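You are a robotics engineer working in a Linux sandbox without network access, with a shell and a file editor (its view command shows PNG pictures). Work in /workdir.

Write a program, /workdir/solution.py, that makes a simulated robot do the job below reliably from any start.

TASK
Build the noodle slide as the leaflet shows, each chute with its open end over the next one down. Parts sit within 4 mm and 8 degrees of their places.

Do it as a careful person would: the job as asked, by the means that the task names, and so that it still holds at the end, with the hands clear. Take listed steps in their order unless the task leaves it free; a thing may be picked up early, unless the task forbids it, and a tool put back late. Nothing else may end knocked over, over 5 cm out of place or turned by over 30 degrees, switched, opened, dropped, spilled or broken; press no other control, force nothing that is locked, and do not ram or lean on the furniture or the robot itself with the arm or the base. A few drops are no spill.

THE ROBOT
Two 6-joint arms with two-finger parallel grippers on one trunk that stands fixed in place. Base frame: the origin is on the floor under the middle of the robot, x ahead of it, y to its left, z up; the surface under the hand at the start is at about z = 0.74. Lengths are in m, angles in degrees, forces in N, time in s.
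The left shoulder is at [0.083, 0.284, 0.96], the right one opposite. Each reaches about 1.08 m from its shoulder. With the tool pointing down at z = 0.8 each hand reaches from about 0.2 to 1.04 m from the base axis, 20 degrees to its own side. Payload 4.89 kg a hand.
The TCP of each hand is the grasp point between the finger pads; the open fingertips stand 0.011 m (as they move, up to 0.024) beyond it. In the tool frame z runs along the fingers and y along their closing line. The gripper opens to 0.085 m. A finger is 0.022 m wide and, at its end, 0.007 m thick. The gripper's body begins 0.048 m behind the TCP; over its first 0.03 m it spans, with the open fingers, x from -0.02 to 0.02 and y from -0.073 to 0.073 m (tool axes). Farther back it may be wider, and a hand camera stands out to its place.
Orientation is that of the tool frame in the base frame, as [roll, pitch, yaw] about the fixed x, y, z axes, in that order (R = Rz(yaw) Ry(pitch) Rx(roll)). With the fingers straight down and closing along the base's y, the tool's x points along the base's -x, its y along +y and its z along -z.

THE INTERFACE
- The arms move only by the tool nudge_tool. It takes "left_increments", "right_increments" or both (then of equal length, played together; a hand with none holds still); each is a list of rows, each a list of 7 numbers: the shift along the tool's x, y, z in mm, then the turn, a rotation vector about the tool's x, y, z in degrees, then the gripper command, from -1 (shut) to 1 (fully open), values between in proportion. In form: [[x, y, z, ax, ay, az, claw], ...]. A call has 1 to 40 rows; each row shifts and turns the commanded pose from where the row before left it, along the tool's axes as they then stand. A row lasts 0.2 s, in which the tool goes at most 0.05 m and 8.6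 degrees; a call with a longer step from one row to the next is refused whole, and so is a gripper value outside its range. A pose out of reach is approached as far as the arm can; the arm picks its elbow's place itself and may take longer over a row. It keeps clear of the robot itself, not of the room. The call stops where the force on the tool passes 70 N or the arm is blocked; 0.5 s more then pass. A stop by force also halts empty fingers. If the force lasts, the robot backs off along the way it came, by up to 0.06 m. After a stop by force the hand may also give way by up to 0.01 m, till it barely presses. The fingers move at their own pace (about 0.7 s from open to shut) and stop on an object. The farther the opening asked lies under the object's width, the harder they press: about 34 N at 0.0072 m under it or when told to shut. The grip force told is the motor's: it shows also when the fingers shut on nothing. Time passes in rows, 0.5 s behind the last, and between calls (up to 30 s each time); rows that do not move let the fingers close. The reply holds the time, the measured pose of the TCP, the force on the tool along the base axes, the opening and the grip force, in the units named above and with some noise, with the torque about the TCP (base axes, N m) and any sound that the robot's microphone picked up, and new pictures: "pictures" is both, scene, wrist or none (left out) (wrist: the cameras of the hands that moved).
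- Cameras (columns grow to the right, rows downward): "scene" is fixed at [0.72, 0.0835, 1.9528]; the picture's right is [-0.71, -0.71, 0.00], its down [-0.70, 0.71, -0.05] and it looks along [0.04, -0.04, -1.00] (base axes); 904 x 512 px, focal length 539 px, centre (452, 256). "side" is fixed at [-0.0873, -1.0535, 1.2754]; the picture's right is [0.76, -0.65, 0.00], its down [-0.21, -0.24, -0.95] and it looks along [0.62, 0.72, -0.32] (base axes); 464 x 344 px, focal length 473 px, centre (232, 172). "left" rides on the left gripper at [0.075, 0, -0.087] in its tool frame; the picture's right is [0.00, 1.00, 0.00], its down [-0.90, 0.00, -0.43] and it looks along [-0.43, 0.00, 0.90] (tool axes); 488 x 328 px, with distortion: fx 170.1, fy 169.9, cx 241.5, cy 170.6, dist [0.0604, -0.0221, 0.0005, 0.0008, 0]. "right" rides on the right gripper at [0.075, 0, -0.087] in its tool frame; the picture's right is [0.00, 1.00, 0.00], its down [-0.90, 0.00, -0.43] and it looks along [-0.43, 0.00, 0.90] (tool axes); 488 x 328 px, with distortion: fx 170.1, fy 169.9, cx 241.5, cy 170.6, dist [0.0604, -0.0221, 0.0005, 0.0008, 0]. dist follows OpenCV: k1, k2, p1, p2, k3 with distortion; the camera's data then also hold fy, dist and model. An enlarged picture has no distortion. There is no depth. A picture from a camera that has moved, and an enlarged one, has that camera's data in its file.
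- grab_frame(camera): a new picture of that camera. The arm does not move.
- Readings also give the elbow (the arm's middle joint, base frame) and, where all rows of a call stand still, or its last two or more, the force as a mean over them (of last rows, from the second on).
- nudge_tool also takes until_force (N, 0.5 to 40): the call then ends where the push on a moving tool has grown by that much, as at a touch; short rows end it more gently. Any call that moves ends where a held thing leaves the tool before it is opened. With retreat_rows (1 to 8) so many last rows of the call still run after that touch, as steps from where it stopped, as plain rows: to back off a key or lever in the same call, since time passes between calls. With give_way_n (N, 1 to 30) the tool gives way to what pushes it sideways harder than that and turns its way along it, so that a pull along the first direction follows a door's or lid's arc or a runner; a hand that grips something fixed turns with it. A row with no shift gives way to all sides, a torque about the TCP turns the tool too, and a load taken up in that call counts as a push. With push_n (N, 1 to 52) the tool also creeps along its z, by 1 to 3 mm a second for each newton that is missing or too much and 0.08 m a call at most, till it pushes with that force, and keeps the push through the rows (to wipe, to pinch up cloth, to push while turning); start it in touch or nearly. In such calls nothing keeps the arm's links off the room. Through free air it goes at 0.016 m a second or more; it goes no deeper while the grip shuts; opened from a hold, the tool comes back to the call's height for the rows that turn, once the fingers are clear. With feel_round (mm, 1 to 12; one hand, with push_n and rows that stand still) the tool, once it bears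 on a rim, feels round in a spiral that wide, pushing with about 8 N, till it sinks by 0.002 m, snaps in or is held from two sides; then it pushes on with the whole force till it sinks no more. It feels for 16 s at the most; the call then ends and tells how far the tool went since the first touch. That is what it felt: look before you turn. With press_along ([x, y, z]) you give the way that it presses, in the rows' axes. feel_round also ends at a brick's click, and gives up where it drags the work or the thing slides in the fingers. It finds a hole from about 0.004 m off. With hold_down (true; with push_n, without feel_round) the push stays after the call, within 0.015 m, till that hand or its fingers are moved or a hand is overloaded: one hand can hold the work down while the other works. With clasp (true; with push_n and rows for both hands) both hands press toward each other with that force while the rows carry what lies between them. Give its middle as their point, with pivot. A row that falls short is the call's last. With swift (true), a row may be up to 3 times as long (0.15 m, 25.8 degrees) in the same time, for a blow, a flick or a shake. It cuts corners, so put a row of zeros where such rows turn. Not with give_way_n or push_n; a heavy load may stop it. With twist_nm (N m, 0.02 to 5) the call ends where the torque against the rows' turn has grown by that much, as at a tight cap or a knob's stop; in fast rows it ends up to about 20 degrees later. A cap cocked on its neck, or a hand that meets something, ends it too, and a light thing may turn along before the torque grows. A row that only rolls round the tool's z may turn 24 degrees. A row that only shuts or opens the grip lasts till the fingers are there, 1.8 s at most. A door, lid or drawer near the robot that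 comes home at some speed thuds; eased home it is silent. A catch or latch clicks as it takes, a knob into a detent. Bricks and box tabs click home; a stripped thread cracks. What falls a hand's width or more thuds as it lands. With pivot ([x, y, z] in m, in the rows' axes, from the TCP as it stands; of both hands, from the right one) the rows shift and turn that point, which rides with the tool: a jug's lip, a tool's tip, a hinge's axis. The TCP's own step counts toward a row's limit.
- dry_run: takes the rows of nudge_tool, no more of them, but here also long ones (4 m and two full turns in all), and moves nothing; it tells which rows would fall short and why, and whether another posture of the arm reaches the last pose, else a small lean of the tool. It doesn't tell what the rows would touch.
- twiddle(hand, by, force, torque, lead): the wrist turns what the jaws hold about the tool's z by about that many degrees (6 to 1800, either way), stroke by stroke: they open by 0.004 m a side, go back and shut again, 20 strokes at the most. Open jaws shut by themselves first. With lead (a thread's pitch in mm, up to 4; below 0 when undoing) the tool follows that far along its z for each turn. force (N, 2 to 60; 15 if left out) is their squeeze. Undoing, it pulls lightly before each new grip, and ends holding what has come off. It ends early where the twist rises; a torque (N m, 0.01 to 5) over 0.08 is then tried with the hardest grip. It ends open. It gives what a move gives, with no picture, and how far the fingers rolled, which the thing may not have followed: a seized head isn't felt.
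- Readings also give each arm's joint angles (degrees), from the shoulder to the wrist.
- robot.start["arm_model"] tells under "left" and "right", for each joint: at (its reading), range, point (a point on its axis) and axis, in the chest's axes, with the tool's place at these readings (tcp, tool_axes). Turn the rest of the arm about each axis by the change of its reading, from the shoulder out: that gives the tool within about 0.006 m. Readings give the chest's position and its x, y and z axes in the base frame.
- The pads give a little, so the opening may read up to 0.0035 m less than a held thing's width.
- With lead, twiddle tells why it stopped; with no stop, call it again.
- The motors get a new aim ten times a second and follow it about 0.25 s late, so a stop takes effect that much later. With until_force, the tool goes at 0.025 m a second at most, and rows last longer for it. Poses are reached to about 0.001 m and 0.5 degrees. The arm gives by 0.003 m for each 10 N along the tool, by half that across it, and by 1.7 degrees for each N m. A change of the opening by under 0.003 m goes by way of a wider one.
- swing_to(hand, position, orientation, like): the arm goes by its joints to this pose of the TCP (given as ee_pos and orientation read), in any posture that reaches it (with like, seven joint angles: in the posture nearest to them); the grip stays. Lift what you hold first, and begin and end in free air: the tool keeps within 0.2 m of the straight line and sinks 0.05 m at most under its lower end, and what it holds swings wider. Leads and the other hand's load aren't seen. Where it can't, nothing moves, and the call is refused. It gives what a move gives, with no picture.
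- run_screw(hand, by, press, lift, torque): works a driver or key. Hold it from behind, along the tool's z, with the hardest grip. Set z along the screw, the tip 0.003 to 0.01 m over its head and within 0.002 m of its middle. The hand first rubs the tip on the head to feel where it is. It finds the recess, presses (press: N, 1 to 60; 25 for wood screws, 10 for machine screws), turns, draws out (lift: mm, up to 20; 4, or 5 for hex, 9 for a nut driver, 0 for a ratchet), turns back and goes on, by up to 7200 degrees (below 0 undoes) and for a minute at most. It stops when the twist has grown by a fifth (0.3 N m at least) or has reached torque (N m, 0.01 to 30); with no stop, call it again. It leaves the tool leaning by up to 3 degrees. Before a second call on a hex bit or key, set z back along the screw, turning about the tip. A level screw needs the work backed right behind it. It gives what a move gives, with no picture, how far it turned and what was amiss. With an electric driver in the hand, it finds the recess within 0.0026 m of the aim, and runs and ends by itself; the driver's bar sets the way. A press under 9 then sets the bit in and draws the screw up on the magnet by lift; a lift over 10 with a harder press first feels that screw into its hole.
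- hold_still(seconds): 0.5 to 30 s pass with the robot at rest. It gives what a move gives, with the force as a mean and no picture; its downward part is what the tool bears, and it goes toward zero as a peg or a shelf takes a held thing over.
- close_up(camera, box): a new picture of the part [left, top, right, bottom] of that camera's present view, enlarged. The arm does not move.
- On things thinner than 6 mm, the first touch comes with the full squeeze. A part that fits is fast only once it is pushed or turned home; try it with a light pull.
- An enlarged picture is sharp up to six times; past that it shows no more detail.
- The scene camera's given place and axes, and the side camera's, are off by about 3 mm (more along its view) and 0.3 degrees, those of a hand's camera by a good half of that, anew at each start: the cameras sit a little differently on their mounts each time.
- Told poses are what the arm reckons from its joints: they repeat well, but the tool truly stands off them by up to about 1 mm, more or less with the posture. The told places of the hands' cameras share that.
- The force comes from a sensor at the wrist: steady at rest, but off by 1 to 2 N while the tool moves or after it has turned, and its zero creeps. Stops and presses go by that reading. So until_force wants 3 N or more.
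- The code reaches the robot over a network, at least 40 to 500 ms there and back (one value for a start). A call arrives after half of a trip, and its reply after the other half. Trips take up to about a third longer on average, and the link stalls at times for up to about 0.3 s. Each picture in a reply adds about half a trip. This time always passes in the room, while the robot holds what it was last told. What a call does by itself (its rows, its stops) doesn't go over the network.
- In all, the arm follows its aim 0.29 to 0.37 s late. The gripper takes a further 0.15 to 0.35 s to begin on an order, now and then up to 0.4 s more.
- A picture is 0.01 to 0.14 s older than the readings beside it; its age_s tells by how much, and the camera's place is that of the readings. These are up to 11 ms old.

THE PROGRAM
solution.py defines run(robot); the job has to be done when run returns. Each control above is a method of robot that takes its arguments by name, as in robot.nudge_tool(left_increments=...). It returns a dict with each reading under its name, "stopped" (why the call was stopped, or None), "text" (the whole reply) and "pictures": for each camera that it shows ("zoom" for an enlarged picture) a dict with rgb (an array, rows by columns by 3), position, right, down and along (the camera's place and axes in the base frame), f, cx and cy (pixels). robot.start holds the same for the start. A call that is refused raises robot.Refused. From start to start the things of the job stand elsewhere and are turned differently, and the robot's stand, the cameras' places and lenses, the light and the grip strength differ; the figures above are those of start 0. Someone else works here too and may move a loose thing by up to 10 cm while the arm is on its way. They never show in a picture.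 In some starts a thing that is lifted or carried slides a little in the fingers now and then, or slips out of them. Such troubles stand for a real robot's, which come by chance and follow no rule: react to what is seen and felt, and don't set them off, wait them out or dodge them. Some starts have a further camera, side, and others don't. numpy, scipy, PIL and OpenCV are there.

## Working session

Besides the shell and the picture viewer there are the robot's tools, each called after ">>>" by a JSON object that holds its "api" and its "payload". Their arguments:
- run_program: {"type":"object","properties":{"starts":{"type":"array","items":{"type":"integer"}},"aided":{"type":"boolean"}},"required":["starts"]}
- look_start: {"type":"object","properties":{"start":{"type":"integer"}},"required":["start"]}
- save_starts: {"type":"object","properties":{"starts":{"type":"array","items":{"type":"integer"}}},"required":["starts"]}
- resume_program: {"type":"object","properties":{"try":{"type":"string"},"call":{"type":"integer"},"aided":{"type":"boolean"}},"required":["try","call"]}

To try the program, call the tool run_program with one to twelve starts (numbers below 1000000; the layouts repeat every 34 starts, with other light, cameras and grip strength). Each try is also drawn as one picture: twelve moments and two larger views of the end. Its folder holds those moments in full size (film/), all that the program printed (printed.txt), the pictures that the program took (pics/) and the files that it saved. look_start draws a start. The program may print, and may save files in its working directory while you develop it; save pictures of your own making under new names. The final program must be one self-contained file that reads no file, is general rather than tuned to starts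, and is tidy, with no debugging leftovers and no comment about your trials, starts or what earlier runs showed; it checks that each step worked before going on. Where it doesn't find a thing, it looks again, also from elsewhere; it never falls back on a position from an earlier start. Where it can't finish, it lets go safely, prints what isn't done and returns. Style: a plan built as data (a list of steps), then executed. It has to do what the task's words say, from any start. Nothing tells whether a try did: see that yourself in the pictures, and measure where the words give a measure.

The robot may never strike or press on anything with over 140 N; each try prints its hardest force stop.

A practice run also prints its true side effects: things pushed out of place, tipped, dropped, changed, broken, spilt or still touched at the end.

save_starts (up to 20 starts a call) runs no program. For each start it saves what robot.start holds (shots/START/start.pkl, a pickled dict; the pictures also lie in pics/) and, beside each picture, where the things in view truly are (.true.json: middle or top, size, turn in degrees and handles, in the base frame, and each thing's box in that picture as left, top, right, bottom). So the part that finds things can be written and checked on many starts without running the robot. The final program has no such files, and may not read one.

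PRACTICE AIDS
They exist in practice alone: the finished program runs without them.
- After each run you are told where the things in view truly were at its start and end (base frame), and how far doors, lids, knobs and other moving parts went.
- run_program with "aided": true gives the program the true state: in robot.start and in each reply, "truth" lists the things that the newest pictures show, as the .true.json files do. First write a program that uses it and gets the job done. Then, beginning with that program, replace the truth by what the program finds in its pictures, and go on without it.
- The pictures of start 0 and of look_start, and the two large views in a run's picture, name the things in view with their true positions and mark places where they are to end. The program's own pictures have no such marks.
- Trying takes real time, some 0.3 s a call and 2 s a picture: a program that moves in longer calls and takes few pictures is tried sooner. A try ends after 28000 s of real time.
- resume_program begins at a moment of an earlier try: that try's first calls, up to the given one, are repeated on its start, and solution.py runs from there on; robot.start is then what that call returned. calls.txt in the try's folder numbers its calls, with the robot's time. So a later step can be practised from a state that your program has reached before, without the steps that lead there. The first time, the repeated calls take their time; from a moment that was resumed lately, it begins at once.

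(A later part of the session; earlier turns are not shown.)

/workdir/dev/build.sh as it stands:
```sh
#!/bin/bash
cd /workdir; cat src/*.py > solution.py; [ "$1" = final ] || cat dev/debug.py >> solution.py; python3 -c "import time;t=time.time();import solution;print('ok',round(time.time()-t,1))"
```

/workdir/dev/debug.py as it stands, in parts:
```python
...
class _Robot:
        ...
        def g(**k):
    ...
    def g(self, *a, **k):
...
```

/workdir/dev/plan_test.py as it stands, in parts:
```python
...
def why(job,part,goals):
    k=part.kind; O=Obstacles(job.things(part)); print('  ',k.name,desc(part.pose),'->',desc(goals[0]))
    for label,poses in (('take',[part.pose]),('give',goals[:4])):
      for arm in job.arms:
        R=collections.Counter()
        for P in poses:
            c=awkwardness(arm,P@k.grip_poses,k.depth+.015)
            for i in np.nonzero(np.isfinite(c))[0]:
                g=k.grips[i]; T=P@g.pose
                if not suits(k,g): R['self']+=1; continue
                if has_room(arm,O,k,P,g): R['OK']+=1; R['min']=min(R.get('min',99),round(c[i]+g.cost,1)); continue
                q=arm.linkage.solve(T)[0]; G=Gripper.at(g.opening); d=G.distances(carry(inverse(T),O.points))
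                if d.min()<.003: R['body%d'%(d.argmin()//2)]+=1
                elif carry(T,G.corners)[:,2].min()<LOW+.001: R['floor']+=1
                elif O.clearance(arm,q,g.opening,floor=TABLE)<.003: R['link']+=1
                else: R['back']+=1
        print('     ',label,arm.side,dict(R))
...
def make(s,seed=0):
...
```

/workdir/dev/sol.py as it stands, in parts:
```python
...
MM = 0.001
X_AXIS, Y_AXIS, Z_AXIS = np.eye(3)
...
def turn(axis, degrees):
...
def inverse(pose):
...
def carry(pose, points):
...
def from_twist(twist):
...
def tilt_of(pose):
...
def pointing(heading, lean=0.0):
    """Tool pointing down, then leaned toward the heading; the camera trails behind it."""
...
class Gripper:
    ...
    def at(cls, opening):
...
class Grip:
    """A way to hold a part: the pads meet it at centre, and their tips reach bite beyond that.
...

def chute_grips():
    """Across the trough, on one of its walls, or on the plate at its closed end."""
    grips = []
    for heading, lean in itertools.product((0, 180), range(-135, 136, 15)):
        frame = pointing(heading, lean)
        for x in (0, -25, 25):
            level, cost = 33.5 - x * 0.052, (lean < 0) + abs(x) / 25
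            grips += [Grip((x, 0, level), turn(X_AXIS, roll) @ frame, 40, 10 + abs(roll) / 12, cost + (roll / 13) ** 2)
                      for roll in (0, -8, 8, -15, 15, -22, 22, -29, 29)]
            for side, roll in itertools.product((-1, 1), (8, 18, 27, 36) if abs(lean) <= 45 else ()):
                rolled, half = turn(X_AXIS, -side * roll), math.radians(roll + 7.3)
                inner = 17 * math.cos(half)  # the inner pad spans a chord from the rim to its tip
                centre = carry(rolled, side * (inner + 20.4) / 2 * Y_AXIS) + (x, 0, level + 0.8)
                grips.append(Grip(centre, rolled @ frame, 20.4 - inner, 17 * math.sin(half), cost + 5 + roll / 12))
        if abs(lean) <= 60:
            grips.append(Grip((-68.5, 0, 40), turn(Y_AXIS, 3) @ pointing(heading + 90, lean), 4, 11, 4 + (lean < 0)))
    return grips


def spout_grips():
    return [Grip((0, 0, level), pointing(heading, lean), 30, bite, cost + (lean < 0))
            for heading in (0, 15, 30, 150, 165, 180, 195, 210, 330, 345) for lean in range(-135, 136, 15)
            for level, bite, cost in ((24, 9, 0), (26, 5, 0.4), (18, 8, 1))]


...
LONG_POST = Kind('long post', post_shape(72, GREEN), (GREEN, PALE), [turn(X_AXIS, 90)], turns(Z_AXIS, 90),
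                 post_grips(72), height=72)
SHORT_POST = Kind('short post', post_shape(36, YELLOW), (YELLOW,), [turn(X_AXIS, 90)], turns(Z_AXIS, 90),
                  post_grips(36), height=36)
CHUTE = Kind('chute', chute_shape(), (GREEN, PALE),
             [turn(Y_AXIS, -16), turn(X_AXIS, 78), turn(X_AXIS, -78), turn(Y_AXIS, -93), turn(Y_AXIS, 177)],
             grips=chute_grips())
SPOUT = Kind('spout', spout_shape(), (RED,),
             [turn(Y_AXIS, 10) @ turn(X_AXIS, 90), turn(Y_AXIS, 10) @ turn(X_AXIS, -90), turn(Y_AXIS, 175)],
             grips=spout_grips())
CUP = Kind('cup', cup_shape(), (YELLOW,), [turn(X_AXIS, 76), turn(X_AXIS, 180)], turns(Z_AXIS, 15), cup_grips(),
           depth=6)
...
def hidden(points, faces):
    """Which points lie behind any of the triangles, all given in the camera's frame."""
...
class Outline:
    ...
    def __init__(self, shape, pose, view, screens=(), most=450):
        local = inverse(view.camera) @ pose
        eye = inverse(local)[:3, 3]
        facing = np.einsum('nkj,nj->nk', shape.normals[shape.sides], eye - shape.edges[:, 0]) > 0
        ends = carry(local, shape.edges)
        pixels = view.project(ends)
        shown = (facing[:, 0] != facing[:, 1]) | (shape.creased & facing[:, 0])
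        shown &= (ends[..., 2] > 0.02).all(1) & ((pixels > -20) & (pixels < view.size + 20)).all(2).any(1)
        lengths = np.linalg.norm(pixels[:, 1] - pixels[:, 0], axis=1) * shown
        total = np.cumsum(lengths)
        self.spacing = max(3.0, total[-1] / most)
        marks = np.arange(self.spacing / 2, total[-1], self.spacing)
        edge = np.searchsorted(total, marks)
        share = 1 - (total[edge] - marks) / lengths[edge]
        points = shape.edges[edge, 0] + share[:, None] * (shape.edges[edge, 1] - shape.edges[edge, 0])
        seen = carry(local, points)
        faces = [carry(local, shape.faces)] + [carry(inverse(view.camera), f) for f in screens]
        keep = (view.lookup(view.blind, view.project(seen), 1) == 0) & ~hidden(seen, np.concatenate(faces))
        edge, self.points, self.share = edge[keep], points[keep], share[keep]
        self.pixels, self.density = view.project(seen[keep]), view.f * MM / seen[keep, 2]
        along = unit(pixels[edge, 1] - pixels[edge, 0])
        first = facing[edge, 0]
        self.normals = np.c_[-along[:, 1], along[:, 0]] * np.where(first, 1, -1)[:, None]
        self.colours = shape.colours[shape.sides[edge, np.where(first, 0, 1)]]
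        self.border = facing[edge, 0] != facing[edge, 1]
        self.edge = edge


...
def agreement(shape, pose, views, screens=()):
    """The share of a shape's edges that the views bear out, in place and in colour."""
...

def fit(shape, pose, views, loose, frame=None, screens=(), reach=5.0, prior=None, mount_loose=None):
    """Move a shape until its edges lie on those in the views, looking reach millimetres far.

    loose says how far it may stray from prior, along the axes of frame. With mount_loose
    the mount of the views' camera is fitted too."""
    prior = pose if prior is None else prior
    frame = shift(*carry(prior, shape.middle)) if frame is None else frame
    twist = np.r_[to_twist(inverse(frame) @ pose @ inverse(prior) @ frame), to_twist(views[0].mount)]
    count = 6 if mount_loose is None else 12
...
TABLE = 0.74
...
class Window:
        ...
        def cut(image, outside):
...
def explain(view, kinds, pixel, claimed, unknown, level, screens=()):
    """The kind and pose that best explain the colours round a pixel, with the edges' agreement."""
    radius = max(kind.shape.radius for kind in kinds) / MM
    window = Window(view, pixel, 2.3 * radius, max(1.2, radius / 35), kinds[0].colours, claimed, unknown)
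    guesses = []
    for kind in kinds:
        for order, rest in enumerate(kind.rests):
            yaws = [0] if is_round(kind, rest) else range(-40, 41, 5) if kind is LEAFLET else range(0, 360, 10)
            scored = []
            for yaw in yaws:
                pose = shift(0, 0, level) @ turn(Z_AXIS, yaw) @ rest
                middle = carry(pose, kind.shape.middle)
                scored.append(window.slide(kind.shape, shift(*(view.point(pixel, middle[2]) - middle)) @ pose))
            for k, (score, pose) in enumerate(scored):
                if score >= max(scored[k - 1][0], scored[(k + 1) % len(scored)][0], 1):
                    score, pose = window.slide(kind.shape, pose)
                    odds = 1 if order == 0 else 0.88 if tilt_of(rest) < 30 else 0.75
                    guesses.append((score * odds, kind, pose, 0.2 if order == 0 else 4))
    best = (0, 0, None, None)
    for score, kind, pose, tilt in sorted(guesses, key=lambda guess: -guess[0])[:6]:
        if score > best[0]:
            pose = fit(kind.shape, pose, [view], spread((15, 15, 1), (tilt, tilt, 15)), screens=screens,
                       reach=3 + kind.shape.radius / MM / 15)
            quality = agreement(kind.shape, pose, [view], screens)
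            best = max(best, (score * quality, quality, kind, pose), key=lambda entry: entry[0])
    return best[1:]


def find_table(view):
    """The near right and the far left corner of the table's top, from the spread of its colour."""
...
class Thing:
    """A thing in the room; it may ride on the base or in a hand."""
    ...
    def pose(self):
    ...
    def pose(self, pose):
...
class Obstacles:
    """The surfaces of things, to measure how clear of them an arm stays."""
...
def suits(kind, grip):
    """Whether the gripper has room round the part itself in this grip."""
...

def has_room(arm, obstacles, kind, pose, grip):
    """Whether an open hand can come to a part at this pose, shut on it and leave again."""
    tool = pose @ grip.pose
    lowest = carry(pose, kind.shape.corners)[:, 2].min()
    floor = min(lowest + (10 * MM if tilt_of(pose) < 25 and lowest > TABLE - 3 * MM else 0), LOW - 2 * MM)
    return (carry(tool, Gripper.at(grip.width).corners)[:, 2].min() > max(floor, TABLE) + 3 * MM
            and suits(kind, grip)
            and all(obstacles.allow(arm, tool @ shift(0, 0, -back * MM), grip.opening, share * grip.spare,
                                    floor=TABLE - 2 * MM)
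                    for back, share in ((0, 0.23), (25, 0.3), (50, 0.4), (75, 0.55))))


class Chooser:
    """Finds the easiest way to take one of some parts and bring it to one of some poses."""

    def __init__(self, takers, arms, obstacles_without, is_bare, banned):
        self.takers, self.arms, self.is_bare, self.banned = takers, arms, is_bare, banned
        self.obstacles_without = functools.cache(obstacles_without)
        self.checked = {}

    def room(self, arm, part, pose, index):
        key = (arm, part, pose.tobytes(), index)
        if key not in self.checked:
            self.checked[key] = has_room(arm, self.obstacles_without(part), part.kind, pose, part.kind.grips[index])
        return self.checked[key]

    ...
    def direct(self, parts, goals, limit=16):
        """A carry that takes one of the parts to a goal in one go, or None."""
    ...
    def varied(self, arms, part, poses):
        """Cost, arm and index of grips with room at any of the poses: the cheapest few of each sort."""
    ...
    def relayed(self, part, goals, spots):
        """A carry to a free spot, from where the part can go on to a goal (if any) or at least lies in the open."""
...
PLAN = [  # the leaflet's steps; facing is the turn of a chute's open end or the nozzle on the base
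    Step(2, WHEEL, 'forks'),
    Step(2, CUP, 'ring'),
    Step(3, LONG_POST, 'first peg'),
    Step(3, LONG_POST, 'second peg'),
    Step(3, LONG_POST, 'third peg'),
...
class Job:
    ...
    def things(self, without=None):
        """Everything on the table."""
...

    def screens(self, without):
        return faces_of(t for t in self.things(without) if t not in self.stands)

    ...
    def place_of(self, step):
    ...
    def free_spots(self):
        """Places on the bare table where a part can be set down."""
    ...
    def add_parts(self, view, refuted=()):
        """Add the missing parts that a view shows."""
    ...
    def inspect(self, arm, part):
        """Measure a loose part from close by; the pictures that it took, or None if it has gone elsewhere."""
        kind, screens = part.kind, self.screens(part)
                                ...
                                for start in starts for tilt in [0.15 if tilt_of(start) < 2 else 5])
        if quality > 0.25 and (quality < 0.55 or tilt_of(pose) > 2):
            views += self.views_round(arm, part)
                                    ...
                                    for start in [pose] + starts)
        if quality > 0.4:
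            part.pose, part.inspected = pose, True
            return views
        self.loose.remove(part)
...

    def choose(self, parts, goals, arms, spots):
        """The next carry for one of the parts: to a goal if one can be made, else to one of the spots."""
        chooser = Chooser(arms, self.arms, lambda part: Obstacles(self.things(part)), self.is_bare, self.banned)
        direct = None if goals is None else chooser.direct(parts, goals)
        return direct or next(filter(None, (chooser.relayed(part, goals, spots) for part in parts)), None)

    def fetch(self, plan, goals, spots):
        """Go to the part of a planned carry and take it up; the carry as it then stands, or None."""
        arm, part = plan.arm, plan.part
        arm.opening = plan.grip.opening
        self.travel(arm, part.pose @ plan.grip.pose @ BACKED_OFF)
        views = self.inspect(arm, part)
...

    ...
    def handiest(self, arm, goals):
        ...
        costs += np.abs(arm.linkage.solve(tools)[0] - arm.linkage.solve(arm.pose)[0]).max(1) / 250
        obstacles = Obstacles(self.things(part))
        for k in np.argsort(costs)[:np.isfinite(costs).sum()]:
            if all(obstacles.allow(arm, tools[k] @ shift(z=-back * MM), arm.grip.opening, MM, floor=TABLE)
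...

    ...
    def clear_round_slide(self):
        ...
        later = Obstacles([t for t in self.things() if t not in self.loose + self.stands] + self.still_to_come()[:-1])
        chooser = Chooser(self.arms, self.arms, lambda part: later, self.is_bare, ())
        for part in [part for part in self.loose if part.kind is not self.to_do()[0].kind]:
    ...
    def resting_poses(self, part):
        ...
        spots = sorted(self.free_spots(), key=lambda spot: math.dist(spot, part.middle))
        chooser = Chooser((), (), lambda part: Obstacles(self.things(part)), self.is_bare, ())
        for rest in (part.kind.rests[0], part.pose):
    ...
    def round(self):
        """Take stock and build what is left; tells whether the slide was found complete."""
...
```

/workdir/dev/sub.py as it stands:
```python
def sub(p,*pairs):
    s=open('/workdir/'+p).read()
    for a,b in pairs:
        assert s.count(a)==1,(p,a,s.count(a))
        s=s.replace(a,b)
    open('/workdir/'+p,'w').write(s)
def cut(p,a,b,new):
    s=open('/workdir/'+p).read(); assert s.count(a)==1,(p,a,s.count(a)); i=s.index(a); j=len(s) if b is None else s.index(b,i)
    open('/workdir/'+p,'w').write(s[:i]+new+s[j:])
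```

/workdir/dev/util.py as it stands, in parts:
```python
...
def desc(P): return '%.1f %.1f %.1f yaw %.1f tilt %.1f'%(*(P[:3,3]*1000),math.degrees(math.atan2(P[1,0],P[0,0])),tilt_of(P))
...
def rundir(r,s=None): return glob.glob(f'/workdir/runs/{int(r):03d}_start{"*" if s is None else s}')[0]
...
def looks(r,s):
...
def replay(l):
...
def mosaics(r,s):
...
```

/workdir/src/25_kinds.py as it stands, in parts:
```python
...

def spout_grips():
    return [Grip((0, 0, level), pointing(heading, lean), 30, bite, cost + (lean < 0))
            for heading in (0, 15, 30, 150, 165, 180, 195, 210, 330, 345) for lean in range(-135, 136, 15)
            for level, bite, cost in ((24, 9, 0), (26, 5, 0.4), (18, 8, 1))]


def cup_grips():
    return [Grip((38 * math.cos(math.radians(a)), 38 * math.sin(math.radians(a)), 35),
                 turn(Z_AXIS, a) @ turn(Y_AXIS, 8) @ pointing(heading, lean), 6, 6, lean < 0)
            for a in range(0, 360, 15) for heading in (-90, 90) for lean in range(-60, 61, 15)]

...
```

View /workdir/dev/o.png

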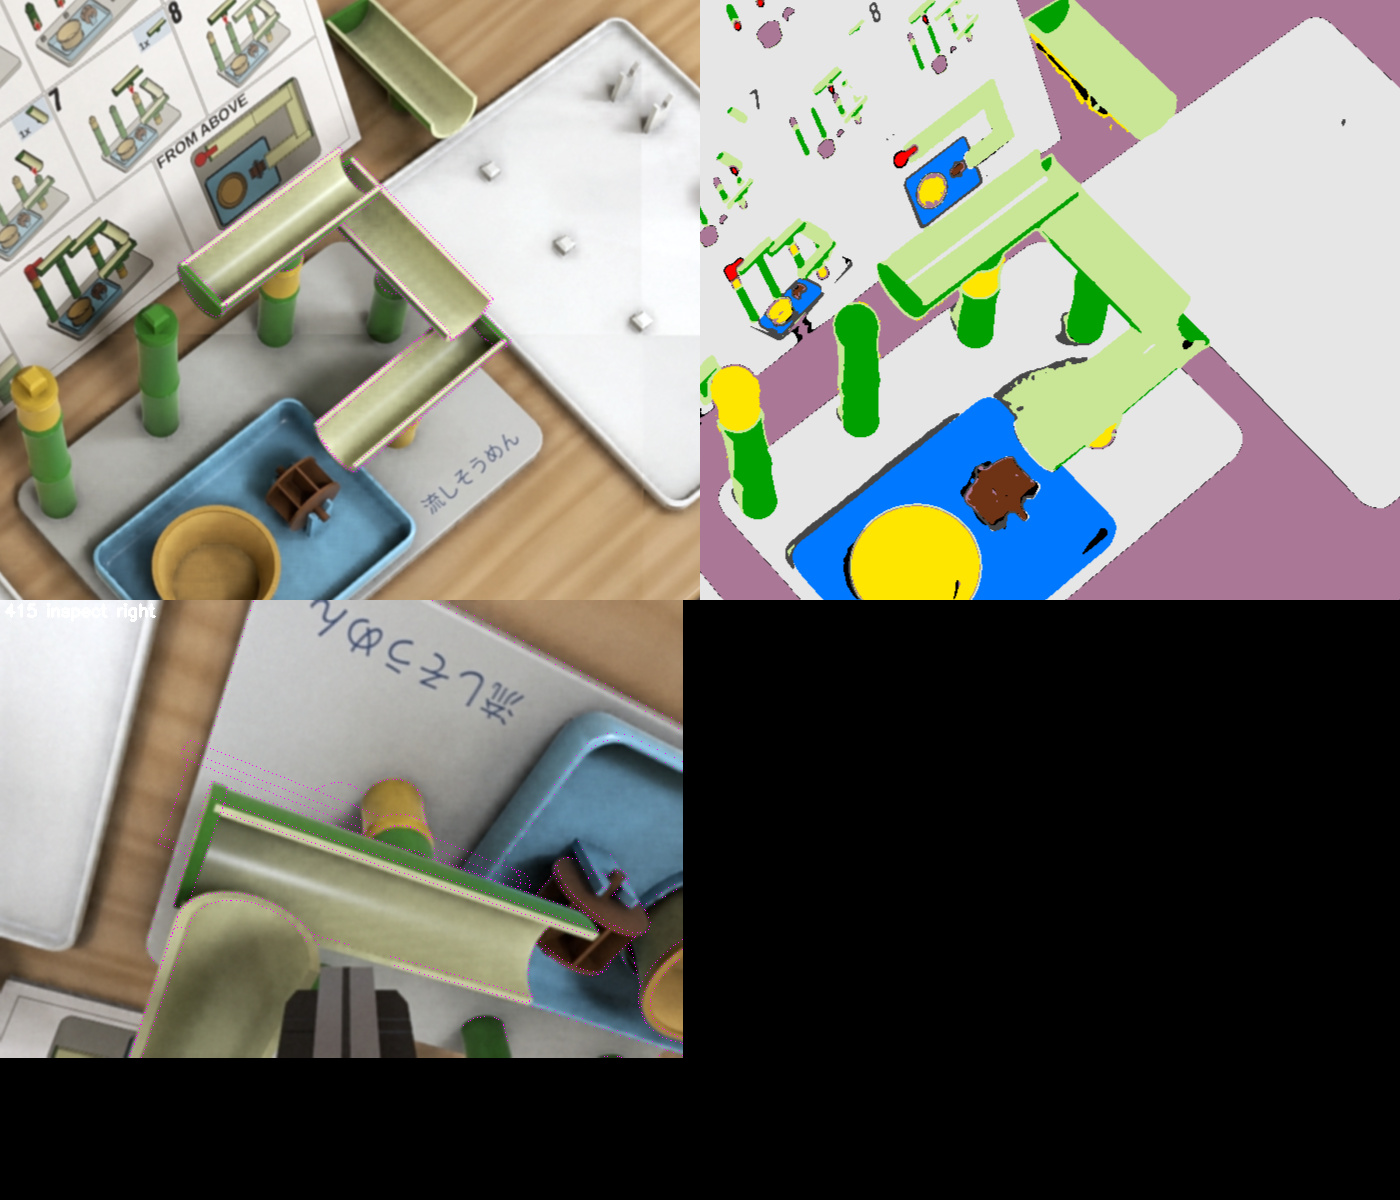

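```bash
cd /workdir && cat > dev/e.py <<'E'
from sub import *
cut('src/25_kinds.py','def chute_grips','def spout_grips','''def trough_grips(x, frame, cost):
    """Across a chute's trough, or on one of its walls, at a place along it."""
    axis = np.array([x, 0, 34.3 - x * 0.052])
    for roll in (0, -8, 8, -15, 15, -22, 22, -29, 29):
        yield Grip(axis - 0.8 * Z_AXIS, turn(X_AXIS, roll) @ frame, 40, 10 + abs(roll) / 12, cost + (roll / 13) ** 2)
    for side, roll in itertools.product((-1, 1), (8, 18, 27, 36)):
        rolled, half = turn(X_AXIS, -side * roll), math.radians(roll + 7.3)
        inner = 17 * math.cos(half)  # the inner pad spans a chord from the rim to its tip
        yield Grip(axis + carry(rolled, side * (inner + 20.4) / 2 * Y_AXIS), rolled @ frame, 20.4 - inner,
                   17 * math.sin(half) + 1, cost + 5 + roll / 12, 13 - roll / 8)


def chute_grips():
    """On the trough, or on the plate at its closed end, past the nearer rim."""
    grips = []
    for heading, lean in itertools.product((0, 180), range(-135, 136, 15)):
        for x in (0, -25, 25, -50, 50) if abs(lean) <= 45 else (0, -25, 25):
            grips += trough_grips(x, pointing(heading, lean), (lean < 0) + (x / 25) ** 2)
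        if abs(lean) <= 60:
            frame = turn(Y_AXIS, 3) @ pointing(heading + 90, lean)
            way = math.copysign(1, frame[1, 2])
            centre = np.array([-68.5, -17 * way, 40.8]) + 14 * way * np.cross(X_AXIS, frame[:3, 2])
            grips.append(Grip(centre, frame, 4, 11 + lean ** 2 / 240, 6 + (lean < 0)))
    return grips


''')
sub('src/50_plan.py',
('''def has_room(arm, obstacles, kind, pose, grip):
    """Whether an open hand can come to a part at this pose, shut on it and leave again."""''',
'''def has_room(arm, obstacles, kind, pose, grip, headroom):
    """Whether an open hand can come to a part at this pose, shut on it and leave again.

    By a standing part the fingers keep headroom for the rim of a tray."""'''),
("lowest + (10 * MM if tilt_of","lowest + (headroom if tilt_of"),
("is_bare, banned):\n        self.takers, self.arms, self.is_bare, self.banned = takers, arms, is_bare, banned\n",
 "is_bare, banned=(), headroom=10 * MM):\n        self.takers, self.arms, self.is_bare, self.banned, self.headroom = takers, arms, is_bare, banned, headroom\n"),
("has_room(arm, self.obstacles_without(part), part.kind, pose, part.kind.grips[index])",
 "has_room(arm, self.obstacles_without(part), part.kind, pose, part.kind.grips[index],\n                                         self.headroom)"))
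sub('src/32_fit.py',
("def fit(shape","""def exposure(shape, pose, views, screens):
    \"\"\"A weight for the agreement of a guess: low if other things mostly hide it in all views.\"\"\"
    faces = np.concatenate([np.empty((0, 3, 3)), *screens])
    covered = min(hidden(carry(inverse(view.camera) @ pose, shape.cloud[::7]), carry(inverse(view.camera), faces)).mean()
                  for view in views)
    return min((1 - covered) / 0.7, 1)


def fit(shape"""),
("edge, self.points, self.share = edge[keep], points[keep], share[keep]","edge, self.points = edge[keep], points[keep]"),
("        self.edge = edge\n",""))
sub('src/34_search.py',("quality = agreement(kind.shape, pose, [view], screens)\n","quality = agreement(kind.shape, pose, [view], screens) * exposure(kind.shape, pose, [view], screens)\n"))
cut('src/60_job.py','    def choose(','    def fetch','''    def choose(self, parts, goals, arms, spots):
        """The next carry for one of the parts: to a goal if one can be made, else to one of the spots."""
        for headroom in (10 * MM, 0):
            chooser = Chooser(arms, self.arms, self.obstacles_without, self.is_bare, self.banned, headroom)
            plan = None if goals is None else chooser.direct(parts, goals)
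            plan = plan or next(filter(None, (chooser.relayed(part, goals, spots) for part in parts)), None)
            if plan:
                return plan
        return None

''')
sub('src/60_job.py',
("    def screens(self","    def obstacles_without(self, part):\n        return Obstacles(self.things(part))\n\n    def screens(self"),
("Chooser((), (), lambda part: Obstacles(self.things(part)), self.is_bare, ())","Chooser((), (), self.obstacles_without, self.is_bare)"),
("lambda part: later, self.is_bare, ())","lambda part: later, self.is_bare)"),
("        obstacles = Obstacles(self.things(part))\n","        obstacles = self.obstacles_without(part)\n"),
("        if quality > 0.4:\n","        if quality * exposure(part.shape, pose, views, screens) > 0.4:\n"),
("        if quality > 0.25 and (quality < 0.55 or tilt_of(pose) > 2):","        if quality > 0.25 and (quality * exposure(part.shape, pose, views, screens) < 0.55 or tilt_of(pose) > 2):"))
sub('dev/plan_test.py',("has_room(arm,O,k,P,g)","has_room(arm,O,k,P,g,0)"))
E
cd dev && python3 e.py && cd .. && cat > dev/t.py <<'E'
from plan_test import *
print(len(CHUTE.grips),collections.Counter((round(g.width*1000),round(g.cost)) for g in CHUTE.grips if suits(CHUTE,g) and abs(g.pose[0,2])<.1 and g.width<.02).most_common())
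job=make(8); part=max([p for p in job.loose if p.kind is CHUTE],key=lambda p:p.pose[0,3]); job.loose=[part]; job.leaflet=None; spots=job.free_spots()
for kind in (CHUTE,SPOUT,SHORT_POST,LONG_POST,CUP):
  part=Thing(kind,np.eye(4)); job.loose=[part]; out=[]
  for yaw in (0,45,70,90,110,135,180) if kind in (CHUTE,SPOUT) else (0,):
    for x in np.arange(1.2,1.0,-.01):
        part.pose=at(x,-.42,TABLE,yaw); C=Chooser(job.arms,job.arms,job.obstacles_without,job.is_bare,(),0); V=C.varied(job.arms[1:],part,part.pose[None])
        if V: g=kind.grips[min(V,key=lambda v:v[0])[2]]; out.append('%d:%.2f/w%d'%(yaw,x,g.width*1000)); break
  print(kind.name,out)
L=looks(14,5); M=list(mosaics(14,5)); v=M[1]; l=L[415]; hv,T=replay(l)
job.base=T[0]; job.leaflet=T[1]; job.loose=[t for t in T if t.kind is SPOUT]; job.built={s:Thing(s.kind,job.place_of(s)) for s in PLAN[:14]}; job.table=find_table(v)
import re
m=[float(x) for x in re.findall(r'-?\d+\.\d+',open(rundir(14,5)+'/log.txt').readline())][12:18]; v.mount=from_twist(np.r_[np.array(m[:3])*MM,np.radians(m[3:])])
import sol; f0=sol.find_parts
def fp(*a): r=f0(*a); print([(round(q,2),k.name,desc(P)) for q,k,P in r]); return r
sol.find_parts=fp; job.add_parts(v)
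print(exposure(CHUTE.shape,at(.8507,-.0015,.755,91.3),[hv],job.screens(job.loose[-1])))
E
python3 dev/t.py
```

```text
2432 [((4, 7), 14), ((4, 6), 10), ((5, 8), 8), ((6, 8), 8), ((4, 10), 8), ((5, 10), 8), ((6, 11), 8), ((5, 6), 4), ((6, 7), 4), ((8, 12), 2)]
chute ['0:1.18/w40', '45:1.16/w40', '70:1.14/w4', '90:1.13/w4', '110:1.11/w40', '135:1.15/w40', '180:1.18/w4']
spout ['0:1.13/w30', '45:1.13/w30', '70:1.10/w30', '90:1.06/w30', '110:1.06/w30', '135:1.10/w30', '180:1.13/w30']
short post ['0:1.13/w26']
long post ['0:1.14/w26']
cup ['0:1.11/w6']
[(np.float64(0.77), 'chute', '1019.0 -214.2 746.2 yaw 173.3 tilt 16.2')]
0.03990422984836397
```

```bash
cd /workdir && cat > dev/e.py <<'E'
from sub import *
cut('src/25_kinds.py','def spout_grips','def cup_grips','''def spout_grips():
    """Round the body, or round the nozzle."""
    grips = [Grip((0, 0, level), pointing(heading, lean), 30, bite, cost + (lean < 0))
             for heading in (0, 15, 30, 150, 165, 180, 195, 210, 330, 345) for lean in range(-135, 136, 15)
             for level, bite, cost in ((24, 9, 0), (26, 5, 0.4), (18, 8, 1))]
    return grips + [Grip((35, 0, 25.2), turn(Y_AXIS, 7) @ turn(X_AXIS, roll) @ pointing(heading, lean), 14, 6, 6)
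                    for roll in range(0, 360, 15) for heading in (0, 180) for lean in (-15, 0, 15)]


''')
E
cd dev && python3 e.py && cd .. && export OMP_NUM_THREADS=1 OPENBLAS_NUM_THREADS=1; python3 dev/t.py | grep spout; (python3 dev/plan_test.py 0 2 3 5 > /tmp/a &); python3 dev/plan_test.py 8 14 15 16; sleep 5; cat /tmp/a; dev/build.sh
```

```text
spout ['0:1.13/w30', '45:1.13/w30', '70:1.11/w14', '90:1.13/w14', '110:1.14/w14', '135:1.15/w14', '180:1.13/w30']
8 ok 14s ch:r27/w6/c8>(949,-581) |
14 ok 14s | ch:r45/w4/c7 sp:r30>(709,183)
15 ok 19s | sh:l30>(750,-179) sp:r0>(744,-51)
16 ok 13s ch:r45/w4/c6>(953,-517) |
0 ok 15s | ch:r33/w40/c2 sp:l0>(739,108)
2 ok 21s | ch:r16>(673,-101) sp:r0>(685,179)
3 ok 18s lo:l15>(980,515) ch:r45/w4/c6>(944,-424) | ch:r16/w4/c6 ch:l30/w40/c2 sp:r0>(695,179)
ok 0.6
```

>>> {"api": "run_program", "payload": {"starts": [6,10,11,12,17,18,19,8,34,37], "aided": true}}

```text
start 6: the program ran to its end; ended at 970 s after 449 calls; force stops 0; side effects: none; picture: runs/015_start6/film.png
truly, at the start (base frame, m): noodle slide base middle [0.876, -0.053, 0.765], turned -91.0 degrees; short post middle [0.692, 0.298, 0.768], turned -55.0 degrees; chute middle [0.697, -0.316, 0.765], turned -90.0 degrees; long post middle [0.619, 0.216, 0.782], turned -79.0 degrees; chute middle [0.776, -0.316, 0.765], turned -90.0 degrees; long post middle [0.776, 0.377, 0.786], turned -123.0 degrees; short post middle [0.898, 0.329, 0.768], turned 177.0 degrees; chute middle [0.855, -0.316, 0.765], turned -90.0 degrees; long post middle [0.644, 0.0, 0.782], turned -76.0 degrees; long post middle [0.626, 0.312, 0.782], turned -136.0 degrees; chute middle [0.934, -0.316, 0.765], turned -90.0 degrees; long post middle [0.759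, 0.467, 0.782], turned 65.0 degrees; long post middle [0.696, 0.465, 0.782], turned 92.0 degrees; short post middle [0.945, 0.327, 0.768], turned 135.0 degrees; spout middle [0.843, -0.565, 0.759], turned 25.0 degrees; water wheel middle [0.905, -0.44, 0.769], turned -90.0 degrees
truly, at the end (base frame, m): noodle slide base middle [0.876, -0.053, 0.765], turned -91.0 degrees; short post middle [0.842, -0.129, 0.778], turned -91.0 degrees; chute middle [0.957, -0.01, 0.919], turned -91.0 degrees; long post middle [0.955, -0.12, 0.796], turned -92.0 degrees; chute middle [0.842, -0.133, 0.811], turned 89.0 degrees; long post middle [0.957, -0.015, 0.796], turned -91.0 degrees; short post middle [0.955, -0.12, 0.85], turned 179.0 degrees; chute middle [0.955, -0.115, 0.883], turned -91.0 degrees; long post middle [0.959, 0.077, 0.796], turned 0.0 degrees; long post middle [0.906, -0.179, 0.796], turned 178.0 degrees; chute middle [0.91, -0.179, 0.847], turned 179.0 degrees; long post middle [0.957, -0.015, 0.868], turned 91.0 degrees; long post middle [0.959, 0.078, 0.868], turned 90.0 degrees; short post middle [0.959, 0.078, 0.922], turned 89.0 degrees; spout middle [0.958, 0.062, 0.953], turned -91.0 degrees; water wheel middle [0.845, -0.04, 0.782], turned -91.0 degrees
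 449   967 END cpu 44 built 16

start 10: the program ran to its end; ended at 808 s after 461 calls; force stops 0; side effects: none; picture: runs/015_start10/film.png
truly, at the start (base frame, m): noodle slide base middle [0.834, -0.151, 0.765], turned -90.0 degrees; short post middle [0.725, 0.266, 0.768], turned 87.0 degrees; chute middle [0.628, -0.335, 0.761], turned -93.0 degrees; long post middle [0.622, 0.21, 0.782], turned 100.0 degrees; chute middle [0.773, -0.495, 0.765], turned 76.0 degrees; long post middle [0.787, 0.066, 0.786], turned 100.0 degrees; short post middle [0.646, -0.202, 0.764], turned -125.0 degrees; chute middle [0.848, -0.502, 0.765], turned 90.0 degrees; long post middle [0.762, 0.343, 0.782], turned 38.0 degrees; long post middle [0.893, 0.074, 0.786], turned 51.0 degrees; chute middle [1.023, -0.429, 0.761], turned 5.0 degrees; long post middle [0.867, 0.232, 0.786], turned 144.0 degrees; long post middle [0.67, -0.149, 0.782], turned -47.0 degrees; short post middle [0.709, 0.196, 0.768], turned -127.0 degrees; spout middle [0.659, -0.545, 0.763], turned -165.0 degrees; water wheel middle [0.905, -0.54, 0.769], turned -90.0 degrees
truly, at the end (base frame, m): noodle slide base middle [0.834, -0.151, 0.765], turned -90.0 degrees; short post middle [0.914, -0.215, 0.85], turned 90.0 degrees; chute middle [0.87, -0.276, 0.847], turned -179.0 degrees; long post middle [0.914, -0.216, 0.796], turned 90.0 degrees; chute middle [0.801, -0.232, 0.811], turned 90.0 degrees; long post middle [0.914, -0.111, 0.796], turned 90.0 degrees; short post middle [0.802, -0.228, 0.778], turned -90.0 degrees; chute middle [0.915, -0.211, 0.883], turned -90.0 degrees; long post middle [0.914, -0.019, 0.868], turned 1.0 degrees; long post middle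 [0.866, -0.276, 0.796], turned 0.0 degrees; chute middle [0.913, -0.106, 0.919], turned -90.0 degrees; long post middle [0.913, -0.11, 0.868], turned -180.0 degrees; long post middle [0.914, -0.019, 0.796], turned -90.0 degrees; short post middle [0.914, -0.018, 0.922], turned -179.0 degrees; spout middle [0.914, -0.034, 0.953], turned -89.0 degrees; water wheel middle [0.803, -0.139, 0.782], turned -90.0 degrees
 461   807 END cpu 44 built 16

start 11: the program ran to its end; ended at 856 s after 436 calls; force stops 0; side effects: none; picture: runs/015_start11/film.png
truly, at the start (base frame, m): noodle slide base middle [0.847, 0.007, 0.765], turned -87.0 degrees; short post middle [0.865, 0.324, 0.768], turned -102.0 degrees; chute middle [0.674, 0.017, 0.761], turned 103.0 degrees; long post middle [0.716, 0.506, 0.782], turned -147.0 degrees; chute middle [0.776, -0.266, 0.765], turned -90.0 degrees; long post middle [0.92, 0.218, 0.786], turned -177.0 degrees; short post middle [0.672, 0.133, 0.764], turned 39.0 degrees; chute middle [0.838, -0.413, 0.765], turned 89.0 degrees; long post middle [0.612, 0.385, 0.782], turned -158.0 degrees; long post middle [0.699, 0.221, 0.786], turned 16.0 degrees; chute middle [0.934, -0.266, 0.765], turned -90.0 degrees; long post middle [1.073, 0.298, 0.782], turned -55.0 degrees; long post middle [0.77, 0.271, 0.786], turned -137.0 degrees; short post middle [0.9, 0.394, 0.768], turned -45.0 degrees; spout middle [0.653, -0.188, 0.759], turned -58.0 degrees; water wheel middle [0.905, -0.39, 0.769], turned -90.0 degrees
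truly, at the end (base frame, m): noodle slide base middle [0.847, 0.007, 0.765], turned -87.0 degrees; short post middle [0.919, 0.142, 0.922], turned -87.0 degrees; chute middle [0.89, -0.116, 0.847], turned -177.0 degrees; long post middle [0.886, -0.116, 0.796], turned 93.0 degrees; chute middle [0.819, -0.076, 0.811], turned 93.0 degrees; long post middle [0.924, 0.051, 0.796], turned -176.0 degrees; short post middle [0.819, -0.072, 0.778], turned 3.0 degrees; chute middle [0.923, 0.055, 0.919], turned -86.0 degrees; long post middle [0.919, 0.143, 0.868], turned -178.0 degrees; long post middle [0.919, 0.143, 0.796], turned 93.0 degrees; chute middle [0.931, -0.049, 0.883], turned -86.0 degrees; long post middle [0.924, 0.051, 0.868], turned -86.0 degrees; long post middle [0.93, -0.054, 0.796], turned -176.0 degrees; short post middle [0.931, -0.054, 0.85], turned -86.0 degrees; spout middle [0.919, 0.126, 0.953], turned -87.0 degrees; water wheel middle [0.814, 0.017, 0.782], turned -86.0 degrees
 436   854 END cpu 47 built 16

start 12: the program ran to its end; ended at 812 s after 442 calls; force stops 0; side effects: none; picture: runs/015_start12/film.png
truly, at the start (base frame, m): noodle slide base middle [0.858, -0.052, 0.765], turned -90.0 degrees; short post middle [0.883, 0.272, 0.768], turned 85.0 degrees; chute middle [0.695, -0.308, 0.765], turned -89.0 degrees; long post middle [0.889, 0.163, 0.786], turned 75.0 degrees; chute middle [0.818, -0.333, 0.765], turned -4.0 degrees; long post middle [0.716, 0.066, 0.782], turned -53.0 degrees; short post middle [0.757, 0.377, 0.768], turned 37.0 degrees; chute middle [0.945, -0.518, 0.761], turned -179.0 degrees; long post middle [0.767, 0.162, 0.786], turned -121.0 degrees; long post middle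 [0.755, 0.32, 0.786], turned 165.0 degrees; chute middle [0.932, -0.304, 0.765], turned -89.0 degrees; long post middle [1.065, 0.2, 0.782], turned 147.0 degrees; long post middle [0.642, 0.101, 0.782], turned -148.0 degrees; short post middle [0.72, 0.461, 0.764], turned -41.0 degrees; spout middle [0.679, -0.168, 0.759], turned 135.0 degrees; water wheel middle [0.905, -0.428, 0.769], turned -89.0 degrees
truly, at the end (base frame, m): noodle slide base middle [0.858, -0.052, 0.765], turned -90.0 degrees; short post middle [0.94, 0.08, 0.922], turned 90.0 degrees; chute middle [0.826, -0.133, 0.811], turned 89.0 degrees; long post middle [0.938, -0.012, 0.796], turned 0.0 degrees; chute middle [0.938, -0.008, 0.919], turned -90.0 degrees; long post middle [0.889, -0.177, 0.796], turned -89.0 degrees; short post middle [0.938, -0.117, 0.85], turned -90.0 degrees; chute middle [0.894, -0.177, 0.847], turned 180.0 degrees; long post middle [0.939, 0.08, 0.868], turned -90.0 degrees; long post middle [0.939, 0.08, 0.796], turned -89.0 degrees; chute middle [0.938, -0.112, 0.883], turned -90.0 degrees; long post middle [0.939, -0.012, 0.868], turned 90.0 degrees; long post middle [0.938, -0.117, 0.796], turned 180.0 degrees; short post middle [0.826, -0.128, 0.778], turned -91.0 degrees; spout middle [0.939, 0.063, 0.953], turned -90.0 degrees; water wheel middle [0.827, -0.039, 0.782], turned -90.0 degrees
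 442   810 END cpu 46 built 16

start 17: the program ran to its end; ended at 950 s after 457 calls; force stops 0; side effects: none; picture: runs/015_start17/film.png
truly, at the start (base frame, m): noodle slide base middle [0.833, -0.033, 0.765], turned -91.0 degrees; short post middle [0.624, 0.193, 0.764], turned 65.0 degrees; chute middle [0.697, -0.316, 0.765], turned -90.0 degrees; long post middle [0.852, 0.174, 0.786], turned 27.0 degrees; chute middle [0.776, -0.316, 0.765], turned -90.0 degrees; long post middle [0.676, 0.322, 0.786], turned -142.0 degrees; short post middle [0.721, 0.454, 0.764], turned -122.0 degrees; chute middle [0.792, -0.503, 0.761], turned 81.0 degrees; long post middle [0.818, 0.353, 0.786], turned -169.0 degrees; long post middle [0.677, -0.001, 0.782], turned -65.0 degrees; chute middle [1.079, -0.278, 0.761], turned 8.0 degrees; long post middle [0.731, 0.19, 0.786], turned 138.0 degrees; long post middle [0.668, 0.121, 0.782], turned -163.0 degrees; short post middle [0.741, 0.351, 0.768], turned -160.0 degrees; spout middle [0.667, -0.441, 0.763], turned 120.0 degrees; water wheel middle [0.905, -0.44, 0.769], turned -90.0 degrees
truly, at the end (base frame, m): noodle slide base middle [0.833, -0.033, 0.765], turned -91.0 degrees; short post middle [0.801, -0.11, 0.778], turned -1.0 degrees; chute middle [0.913, -0.095, 0.883], turned -91.0 degrees; long post middle [0.914, 0.006, 0.796], turned 1.0 degrees; chute middle [0.801, -0.115, 0.811], turned 89.0 degrees; long post middle [0.915, 0.098, 0.868], turned 179.0 degrees; short post middle [0.915, 0.098, 0.922], turned -91.0 degrees; chute middle [0.868, -0.159, 0.847], turned 179.0 degrees; long post middle [0.914, 0.006, 0.868], turned -180.0 degrees; long post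 middle [0.913, -0.099, 0.796], turned -91.0 degrees; chute middle [0.914, 0.01, 0.919], turned -90.0 degrees; long post middle [0.864, -0.159, 0.796], turned 89.0 degrees; long post middle [0.915, 0.098, 0.796], turned -91.0 degrees; short post middle [0.913, -0.099, 0.85], turned 179.0 degrees; spout middle [0.915, 0.082, 0.953], turned -90.0 degrees; water wheel middle [0.803, -0.021, 0.782], turned -91.0 degrees
 457   946 END cpu 47 built 16

start 18: the program ran to its end; ended at 928 s after 487 calls; force stops 0; side effects: none; picture: runs/015_start18/film.png
truly, at the start (base frame, m): noodle slide base middle [0.835, -0.045, 0.765], turned -90.0 degrees; short post middle [0.638, 0.156, 0.764], turned 56.0 degrees; chute middle [0.697, -0.316, 0.765], turned -90.0 degrees; long post middle [0.609, 0.246, 0.782], turned 39.0 degrees; chute middle [0.776, -0.316, 0.765], turned -90.0 degrees; long post middle [0.774, 0.51, 0.782], turned 158.0 degrees; short post middle [0.687, 0.322, 0.768], turned -166.0 degrees; chute middle [0.923, -0.569, 0.761], turned 15.0 degrees; long post middle [0.988, 0.006, 0.782], turned 27.0 degrees; long post middle [0.931, 0.437, 0.782], turned 143.0 degrees; chute middle [0.934, -0.316, 0.765], turned -90.0 degrees; long post middle [0.818, 0.297, 0.786], turned 164.0 degrees; long post middle [0.674, 0.069, 0.782], turned 83.0 degrees; short post middle [0.774, 0.303, 0.768], turned 164.0 degrees; spout middle [0.69, -0.532, 0.759], turned 47.0 degrees; water wheel middle [0.905, -0.44, 0.769], turned -90.0 degrees
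truly, at the end (base frame, m): noodle slide base middle [0.835, -0.045, 0.765], turned -90.0 degrees; short post middle [0.803, -0.122, 0.778], turned 0.0 degrees; chute middle [0.803, -0.127, 0.811], turned 90.0 degrees; long post middle [0.915, -0.11, 0.796], turned 0.0 degrees; chute middle [0.915, 0.0, 0.919], turned -90.0 degrees; long post middle [0.915, 0.087, 0.868], turned 180.0 degrees; short post middle [0.915, -0.11, 0.85], turned -180.0 degrees; chute middle [0.872, -0.17, 0.847], turned -180.0 degrees; long post middle [0.915, -0.005, 0.868], turned -91.0 degrees; long post middle [0.915, -0.005, 0.796], turned 91.0 degrees; chute middle [0.916, -0.105, 0.883], turned -89.0 degrees; long post middle [0.867, -0.17, 0.796], turned 91.0 degrees; long post middle [0.915, 0.087, 0.796], turned -180.0 degrees; short post middle [0.915, 0.087, 0.922], turned 180.0 degrees; spout middle [0.915, 0.07, 0.953], turned -90.0 degrees; water wheel middle [0.803, -0.033, 0.782], turned -90.0 degrees
Setback: the left arm was stopped: stopped in row 2 (left hand): the arm was blocked; the commanded pose is now the measured one
Setback: the chute is not between the fingers
 487   926 END cpu 54 built 16

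start 19: the program ran to its end; ended at 851 s after 425 calls; force stops 0; side effects: none; picture: runs/015_start19/film.png
truly, at the start (base frame, m): noodle slide base middle [0.8, 0.106, 0.765], turned 179.0 degrees; short post middle [0.789, 0.556, 0.764], turned 11.0 degrees; chute middle [0.763, -0.067, 0.761], turned 23.0 degrees; long post middle [1.108, 0.315, 0.782], turned 159.0 degrees; chute middle [0.776, -0.216, 0.765], turned -90.0 degrees; long post middle [0.807, 0.459, 0.786], turned -141.0 degrees; short post middle [0.625, 0.439, 0.764], turned -2.0 degrees; chute middle [0.855, -0.216, 0.765], turned -90.0 degrees; long post middle [0.93, 0.293, 0.786], turned -43.0 degrees; long post middle [0.627, 0.368, 0.782], turned 73.0 degrees; chute middle [0.956, -0.186, 0.765], turned 105.0 degrees; long post middle [0.81, 0.404, 0.786], turned -29.0 degrees; long post middle [0.87, 0.294, 0.786], turned -22.0 degrees; short post middle [0.738, 0.286, 0.768], turned 81.0 degrees; spout middle [0.71, -0.49, 0.759], turned 180.0 degrees; water wheel middle [0.905, -0.34, 0.769], turned -90.0 degrees
truly, at the end (base frame, m): noodle slide base middle [0.8, 0.106, 0.765], turned 179.0 degrees; short post middle [0.931, 0.025, 0.922], turned -91.0 degrees; chute middle [0.719, 0.139, 0.811], turned -1.0 degrees; long post middle [0.839, 0.026, 0.868], turned -179.0 degrees; chute middle [0.674, 0.071, 0.847], turned 89.0 degrees; long post middle [0.931, 0.025, 0.796], turned -90.0 degrees; short post middle [0.733, 0.027, 0.85], turned -1.0 degrees; chute middle [0.737, 0.027, 0.883], turned 179.0 degrees; long post middle [0.733, 0.027, 0.796], turned -91.0 degrees; long post middle [0.931, 0.025, 0.868], turned 89.0 degrees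; chute middle [0.843, 0.026, 0.919], turned -180.0 degrees; long post middle [0.674, 0.075, 0.796], turned -91.0 degrees; long post middle [0.839, 0.026, 0.796], turned -1.0 degrees; short post middle [0.723, 0.139, 0.778], turned 89.0 degrees; spout middle [0.914, 0.025, 0.953], turned 179.0 degrees; water wheel middle [0.812, 0.138, 0.782], turned 0.0 degrees
 425   848 END cpu 42 built 16

start 8: the program ran to its end; ended at 831 s after 444 calls; force stops 0; side effects: none; picture: runs/015_start8/film.png
truly, at the start (base frame, m): noodle slide base middle [0.85, -0.097, 0.765], turned -89.0 degrees; short post middle [0.796, 0.135, 0.768], turned -58.0 degrees; chute middle [0.635, -0.308, 0.761], turned -89.0 degrees; long post middle [0.719, 0.248, 0.786], turned 86.0 degrees; chute middle [0.789, -0.419, 0.765], turned -94.0 degrees; long post middle [0.784, 0.236, 0.786], turned 107.0 degrees; short post middle [0.68, -0.09, 0.764], turned 169.0 degrees; chute middle [0.855, -0.366, 0.765], turned -90.0 degrees; long post middle [0.706, -0.031, 0.782], turned -52.0 degrees; long post middle [0.926, 0.252, 0.786], turned 95.0 degrees; chute middle [1.092, -0.381, 0.761], turned -90.0 degrees; long post middle [0.647, 0.074, 0.782], turned -20.0 degrees; long post middle [0.758, 0.4, 0.782], turned 61.0 degrees; short post middle [0.637, 0.226, 0.764], turned 169.0 degrees; spout middle [0.671, -0.519, 0.763], turned -168.0 degrees; water wheel middle [0.905, -0.49, 0.769], turned -90.0 degrees
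truly, at the end (base frame, m): noodle slide base middle [0.85, -0.097, 0.765], turned -89.0 degrees; short post middle [0.929, 0.035, 0.922], turned -89.0 degrees; chute middle [0.888, -0.222, 0.847], turned -179.0 degrees; long post middle [0.93, -0.162, 0.796], turned 91.0 degrees; chute middle [0.818, -0.179, 0.811], turned 90.0 degrees; long post middle [0.883, -0.222, 0.796], turned 91.0 degrees; short post middle [0.819, -0.175, 0.778], turned -180.0 degrees; chute middle [0.93, -0.158, 0.883], turned -89.0 degrees; long post middle [0.929, 0.035, 0.796], turned 91.0 degrees; long post middle [0.929, -0.056, 0.868], turned 91.0 degrees; chute middle [0.929, -0.052, 0.919], turned -89.0 degrees; long post middle [0.929, -0.057, 0.796], turned -89.0 degrees; long post middle [0.928, 0.035, 0.868], turned 0.0 degrees; short post middle [0.931, -0.162, 0.85], turned -179.0 degrees; spout middle [0.929, 0.019, 0.953], turned -89.0 degrees; water wheel middle [0.818, -0.086, 0.782], turned -89.0 degrees
 444   829 END cpu 44 built 16

start 34: the program ran to its end; ended at 883 s after 510 calls; force stops 0; side effects: none; picture: runs/015_start34/film.png
truly, at the start (base frame, m): noodle slide base middle [0.879, -0.062, 0.765], turned -89.0 degrees; short post middle [0.687, 0.016, 0.764], turned -65.0 degrees; chute middle [0.677, -0.461, 0.765], turned 167.0 degrees; long post middle [0.737, 0.246, 0.786], turned -176.0 degrees; chute middle [0.776, -0.316, 0.765], turned -90.0 degrees; long post middle [0.8, 0.475, 0.782], turned -157.0 degrees; short post middle [0.985, 0.468, 0.764], turned -38.0 degrees; chute middle [0.855, -0.316, 0.765], turned -90.0 degrees; long post middle [0.714, 0.176, 0.786], turned -77.0 degrees; long post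 middle [1.026, 0.231, 0.782], turned 83.0 degrees; chute middle [0.934, -0.316, 0.765], turned -90.0 degrees; long post middle [0.882, 0.189, 0.786], turned -74.0 degrees; long post middle [0.673, 0.105, 0.782], turned 154.0 degrees; short post middle [0.748, 0.362, 0.768], turned 77.0 degrees; spout middle [0.67, -0.05, 0.759], turned 94.0 degrees; water wheel middle [0.905, -0.44, 0.769], turned -90.0 degrees
truly, at the end (base frame, m): noodle slide base middle [0.879, -0.062, 0.765], turned -89.0 degrees; short post middle [0.848, -0.14, 0.778], turned -90.0 degrees; chute middle [0.847, -0.144, 0.811], turned 90.0 degrees; long post middle [0.912, -0.187, 0.796], turned -179.0 degrees; chute middle [0.958, -0.017, 0.919], turned -90.0 degrees; long post middle [0.957, 0.071, 0.868], turned -177.0 degrees; short post middle [0.957, 0.071, 0.922], turned -87.0 degrees; chute middle [0.959, -0.122, 0.883], turned -90.0 degrees; long post middle [0.957, 0.071, 0.796], turned 1.0 degrees; long post middle [0.959, -0.021, 0.796], turned 92.0 degrees; chute middle [0.917, -0.187, 0.847], turned -179.0 degrees; long post middle [0.958, -0.021, 0.868], turned -89.0 degrees; long post middle [0.959, -0.127, 0.796], turned 90.0 degrees; short post middle [0.959, -0.126, 0.85], turned 0.0 degrees; spout middle [0.958, 0.055, 0.953], turned -88.0 degrees; water wheel middle [0.846, -0.05, 0.782], turned -89.0 degrees
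Setback: the spout does not sit on the first peg
 510   882 END cpu 53 built 16

start 37: the program ran to its end; ended at 1064 s after 549 calls; force stops 0; side effects: none; picture: runs/015_start37/film.png
truly, at the start (base frame, m): noodle slide base middle [0.836, 0.068, 0.765], turned -91.0 degrees; short post middle [0.869, 0.267, 0.768], turned 177.0 degrees; chute middle [0.67, -0.078, 0.762], turned -102.0 degrees; long post middle [0.639, 0.41, 0.782], turned 49.0 degrees; chute middle [0.776, -0.216, 0.765], turned -90.0 degrees; long post middle [0.849, 0.592, 0.782], turned 70.0 degrees; short post middle [0.7, 0.328, 0.768], turned -90.0 degrees; chute middle [0.831, -0.239, 0.765], turned -90.0 degrees; long post middle [0.993, 0.192, 0.782], turned 134.0 degrees; long post middle [0.94, 0.316, 0.786], turned -29.0 degrees; chute middle [1.073, -0.254, 0.761], turned -93.0 degrees; long post middle [0.834, 0.343, 0.786], turned 149.0 degrees; long post middle [0.654, 0.032, 0.782], turned 159.0 degrees; short post middle [1.041, 0.326, 0.764], turned 83.0 degrees; spout middle [0.697, -0.444, 0.759], turned -155.0 degrees; water wheel middle [0.905, -0.34, 0.769], turned -90.0 degrees
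truly, at the end (base frame, m): noodle slide base middle [0.836, 0.068, 0.765], turned -91.0 degrees; short post middle [0.917, 0.2, 0.922], turned 180.0 degrees; chute middle [0.803, -0.013, 0.811], turned 90.0 degrees; long post middle [0.917, 0.2, 0.868], turned 0.0 degrees; chute middle [0.916, 0.007, 0.883], turned -91.0 degrees; long post middle [0.915, 0.003, 0.796], turned 1.0 degrees; short post middle [0.803, -0.009, 0.778], turned -90.0 degrees; chute middle [0.871, -0.056, 0.847], turned -180.0 degrees; long post middle [0.916, 0.108, 0.868], turned 89.0 degrees; long post middle [0.916, 0.108, 0.796], turned 0.0 degrees; chute middle [0.916, 0.112, 0.919], turned -91.0 degrees; long post middle [0.917, 0.2, 0.796], turned 89.0 degrees; long post middle [0.866, -0.057, 0.796], turned -180.0 degrees; short post middle [0.915, 0.003, 0.85], turned 89.0 degrees; spout middle [0.917, 0.184, 0.953], turned -90.0 degrees; water wheel middle [0.804, 0.08, 0.782], turned -91.0 degrees
Setback: the cup is not between the fingers
 549  1062 END cpu 63 built 16
```

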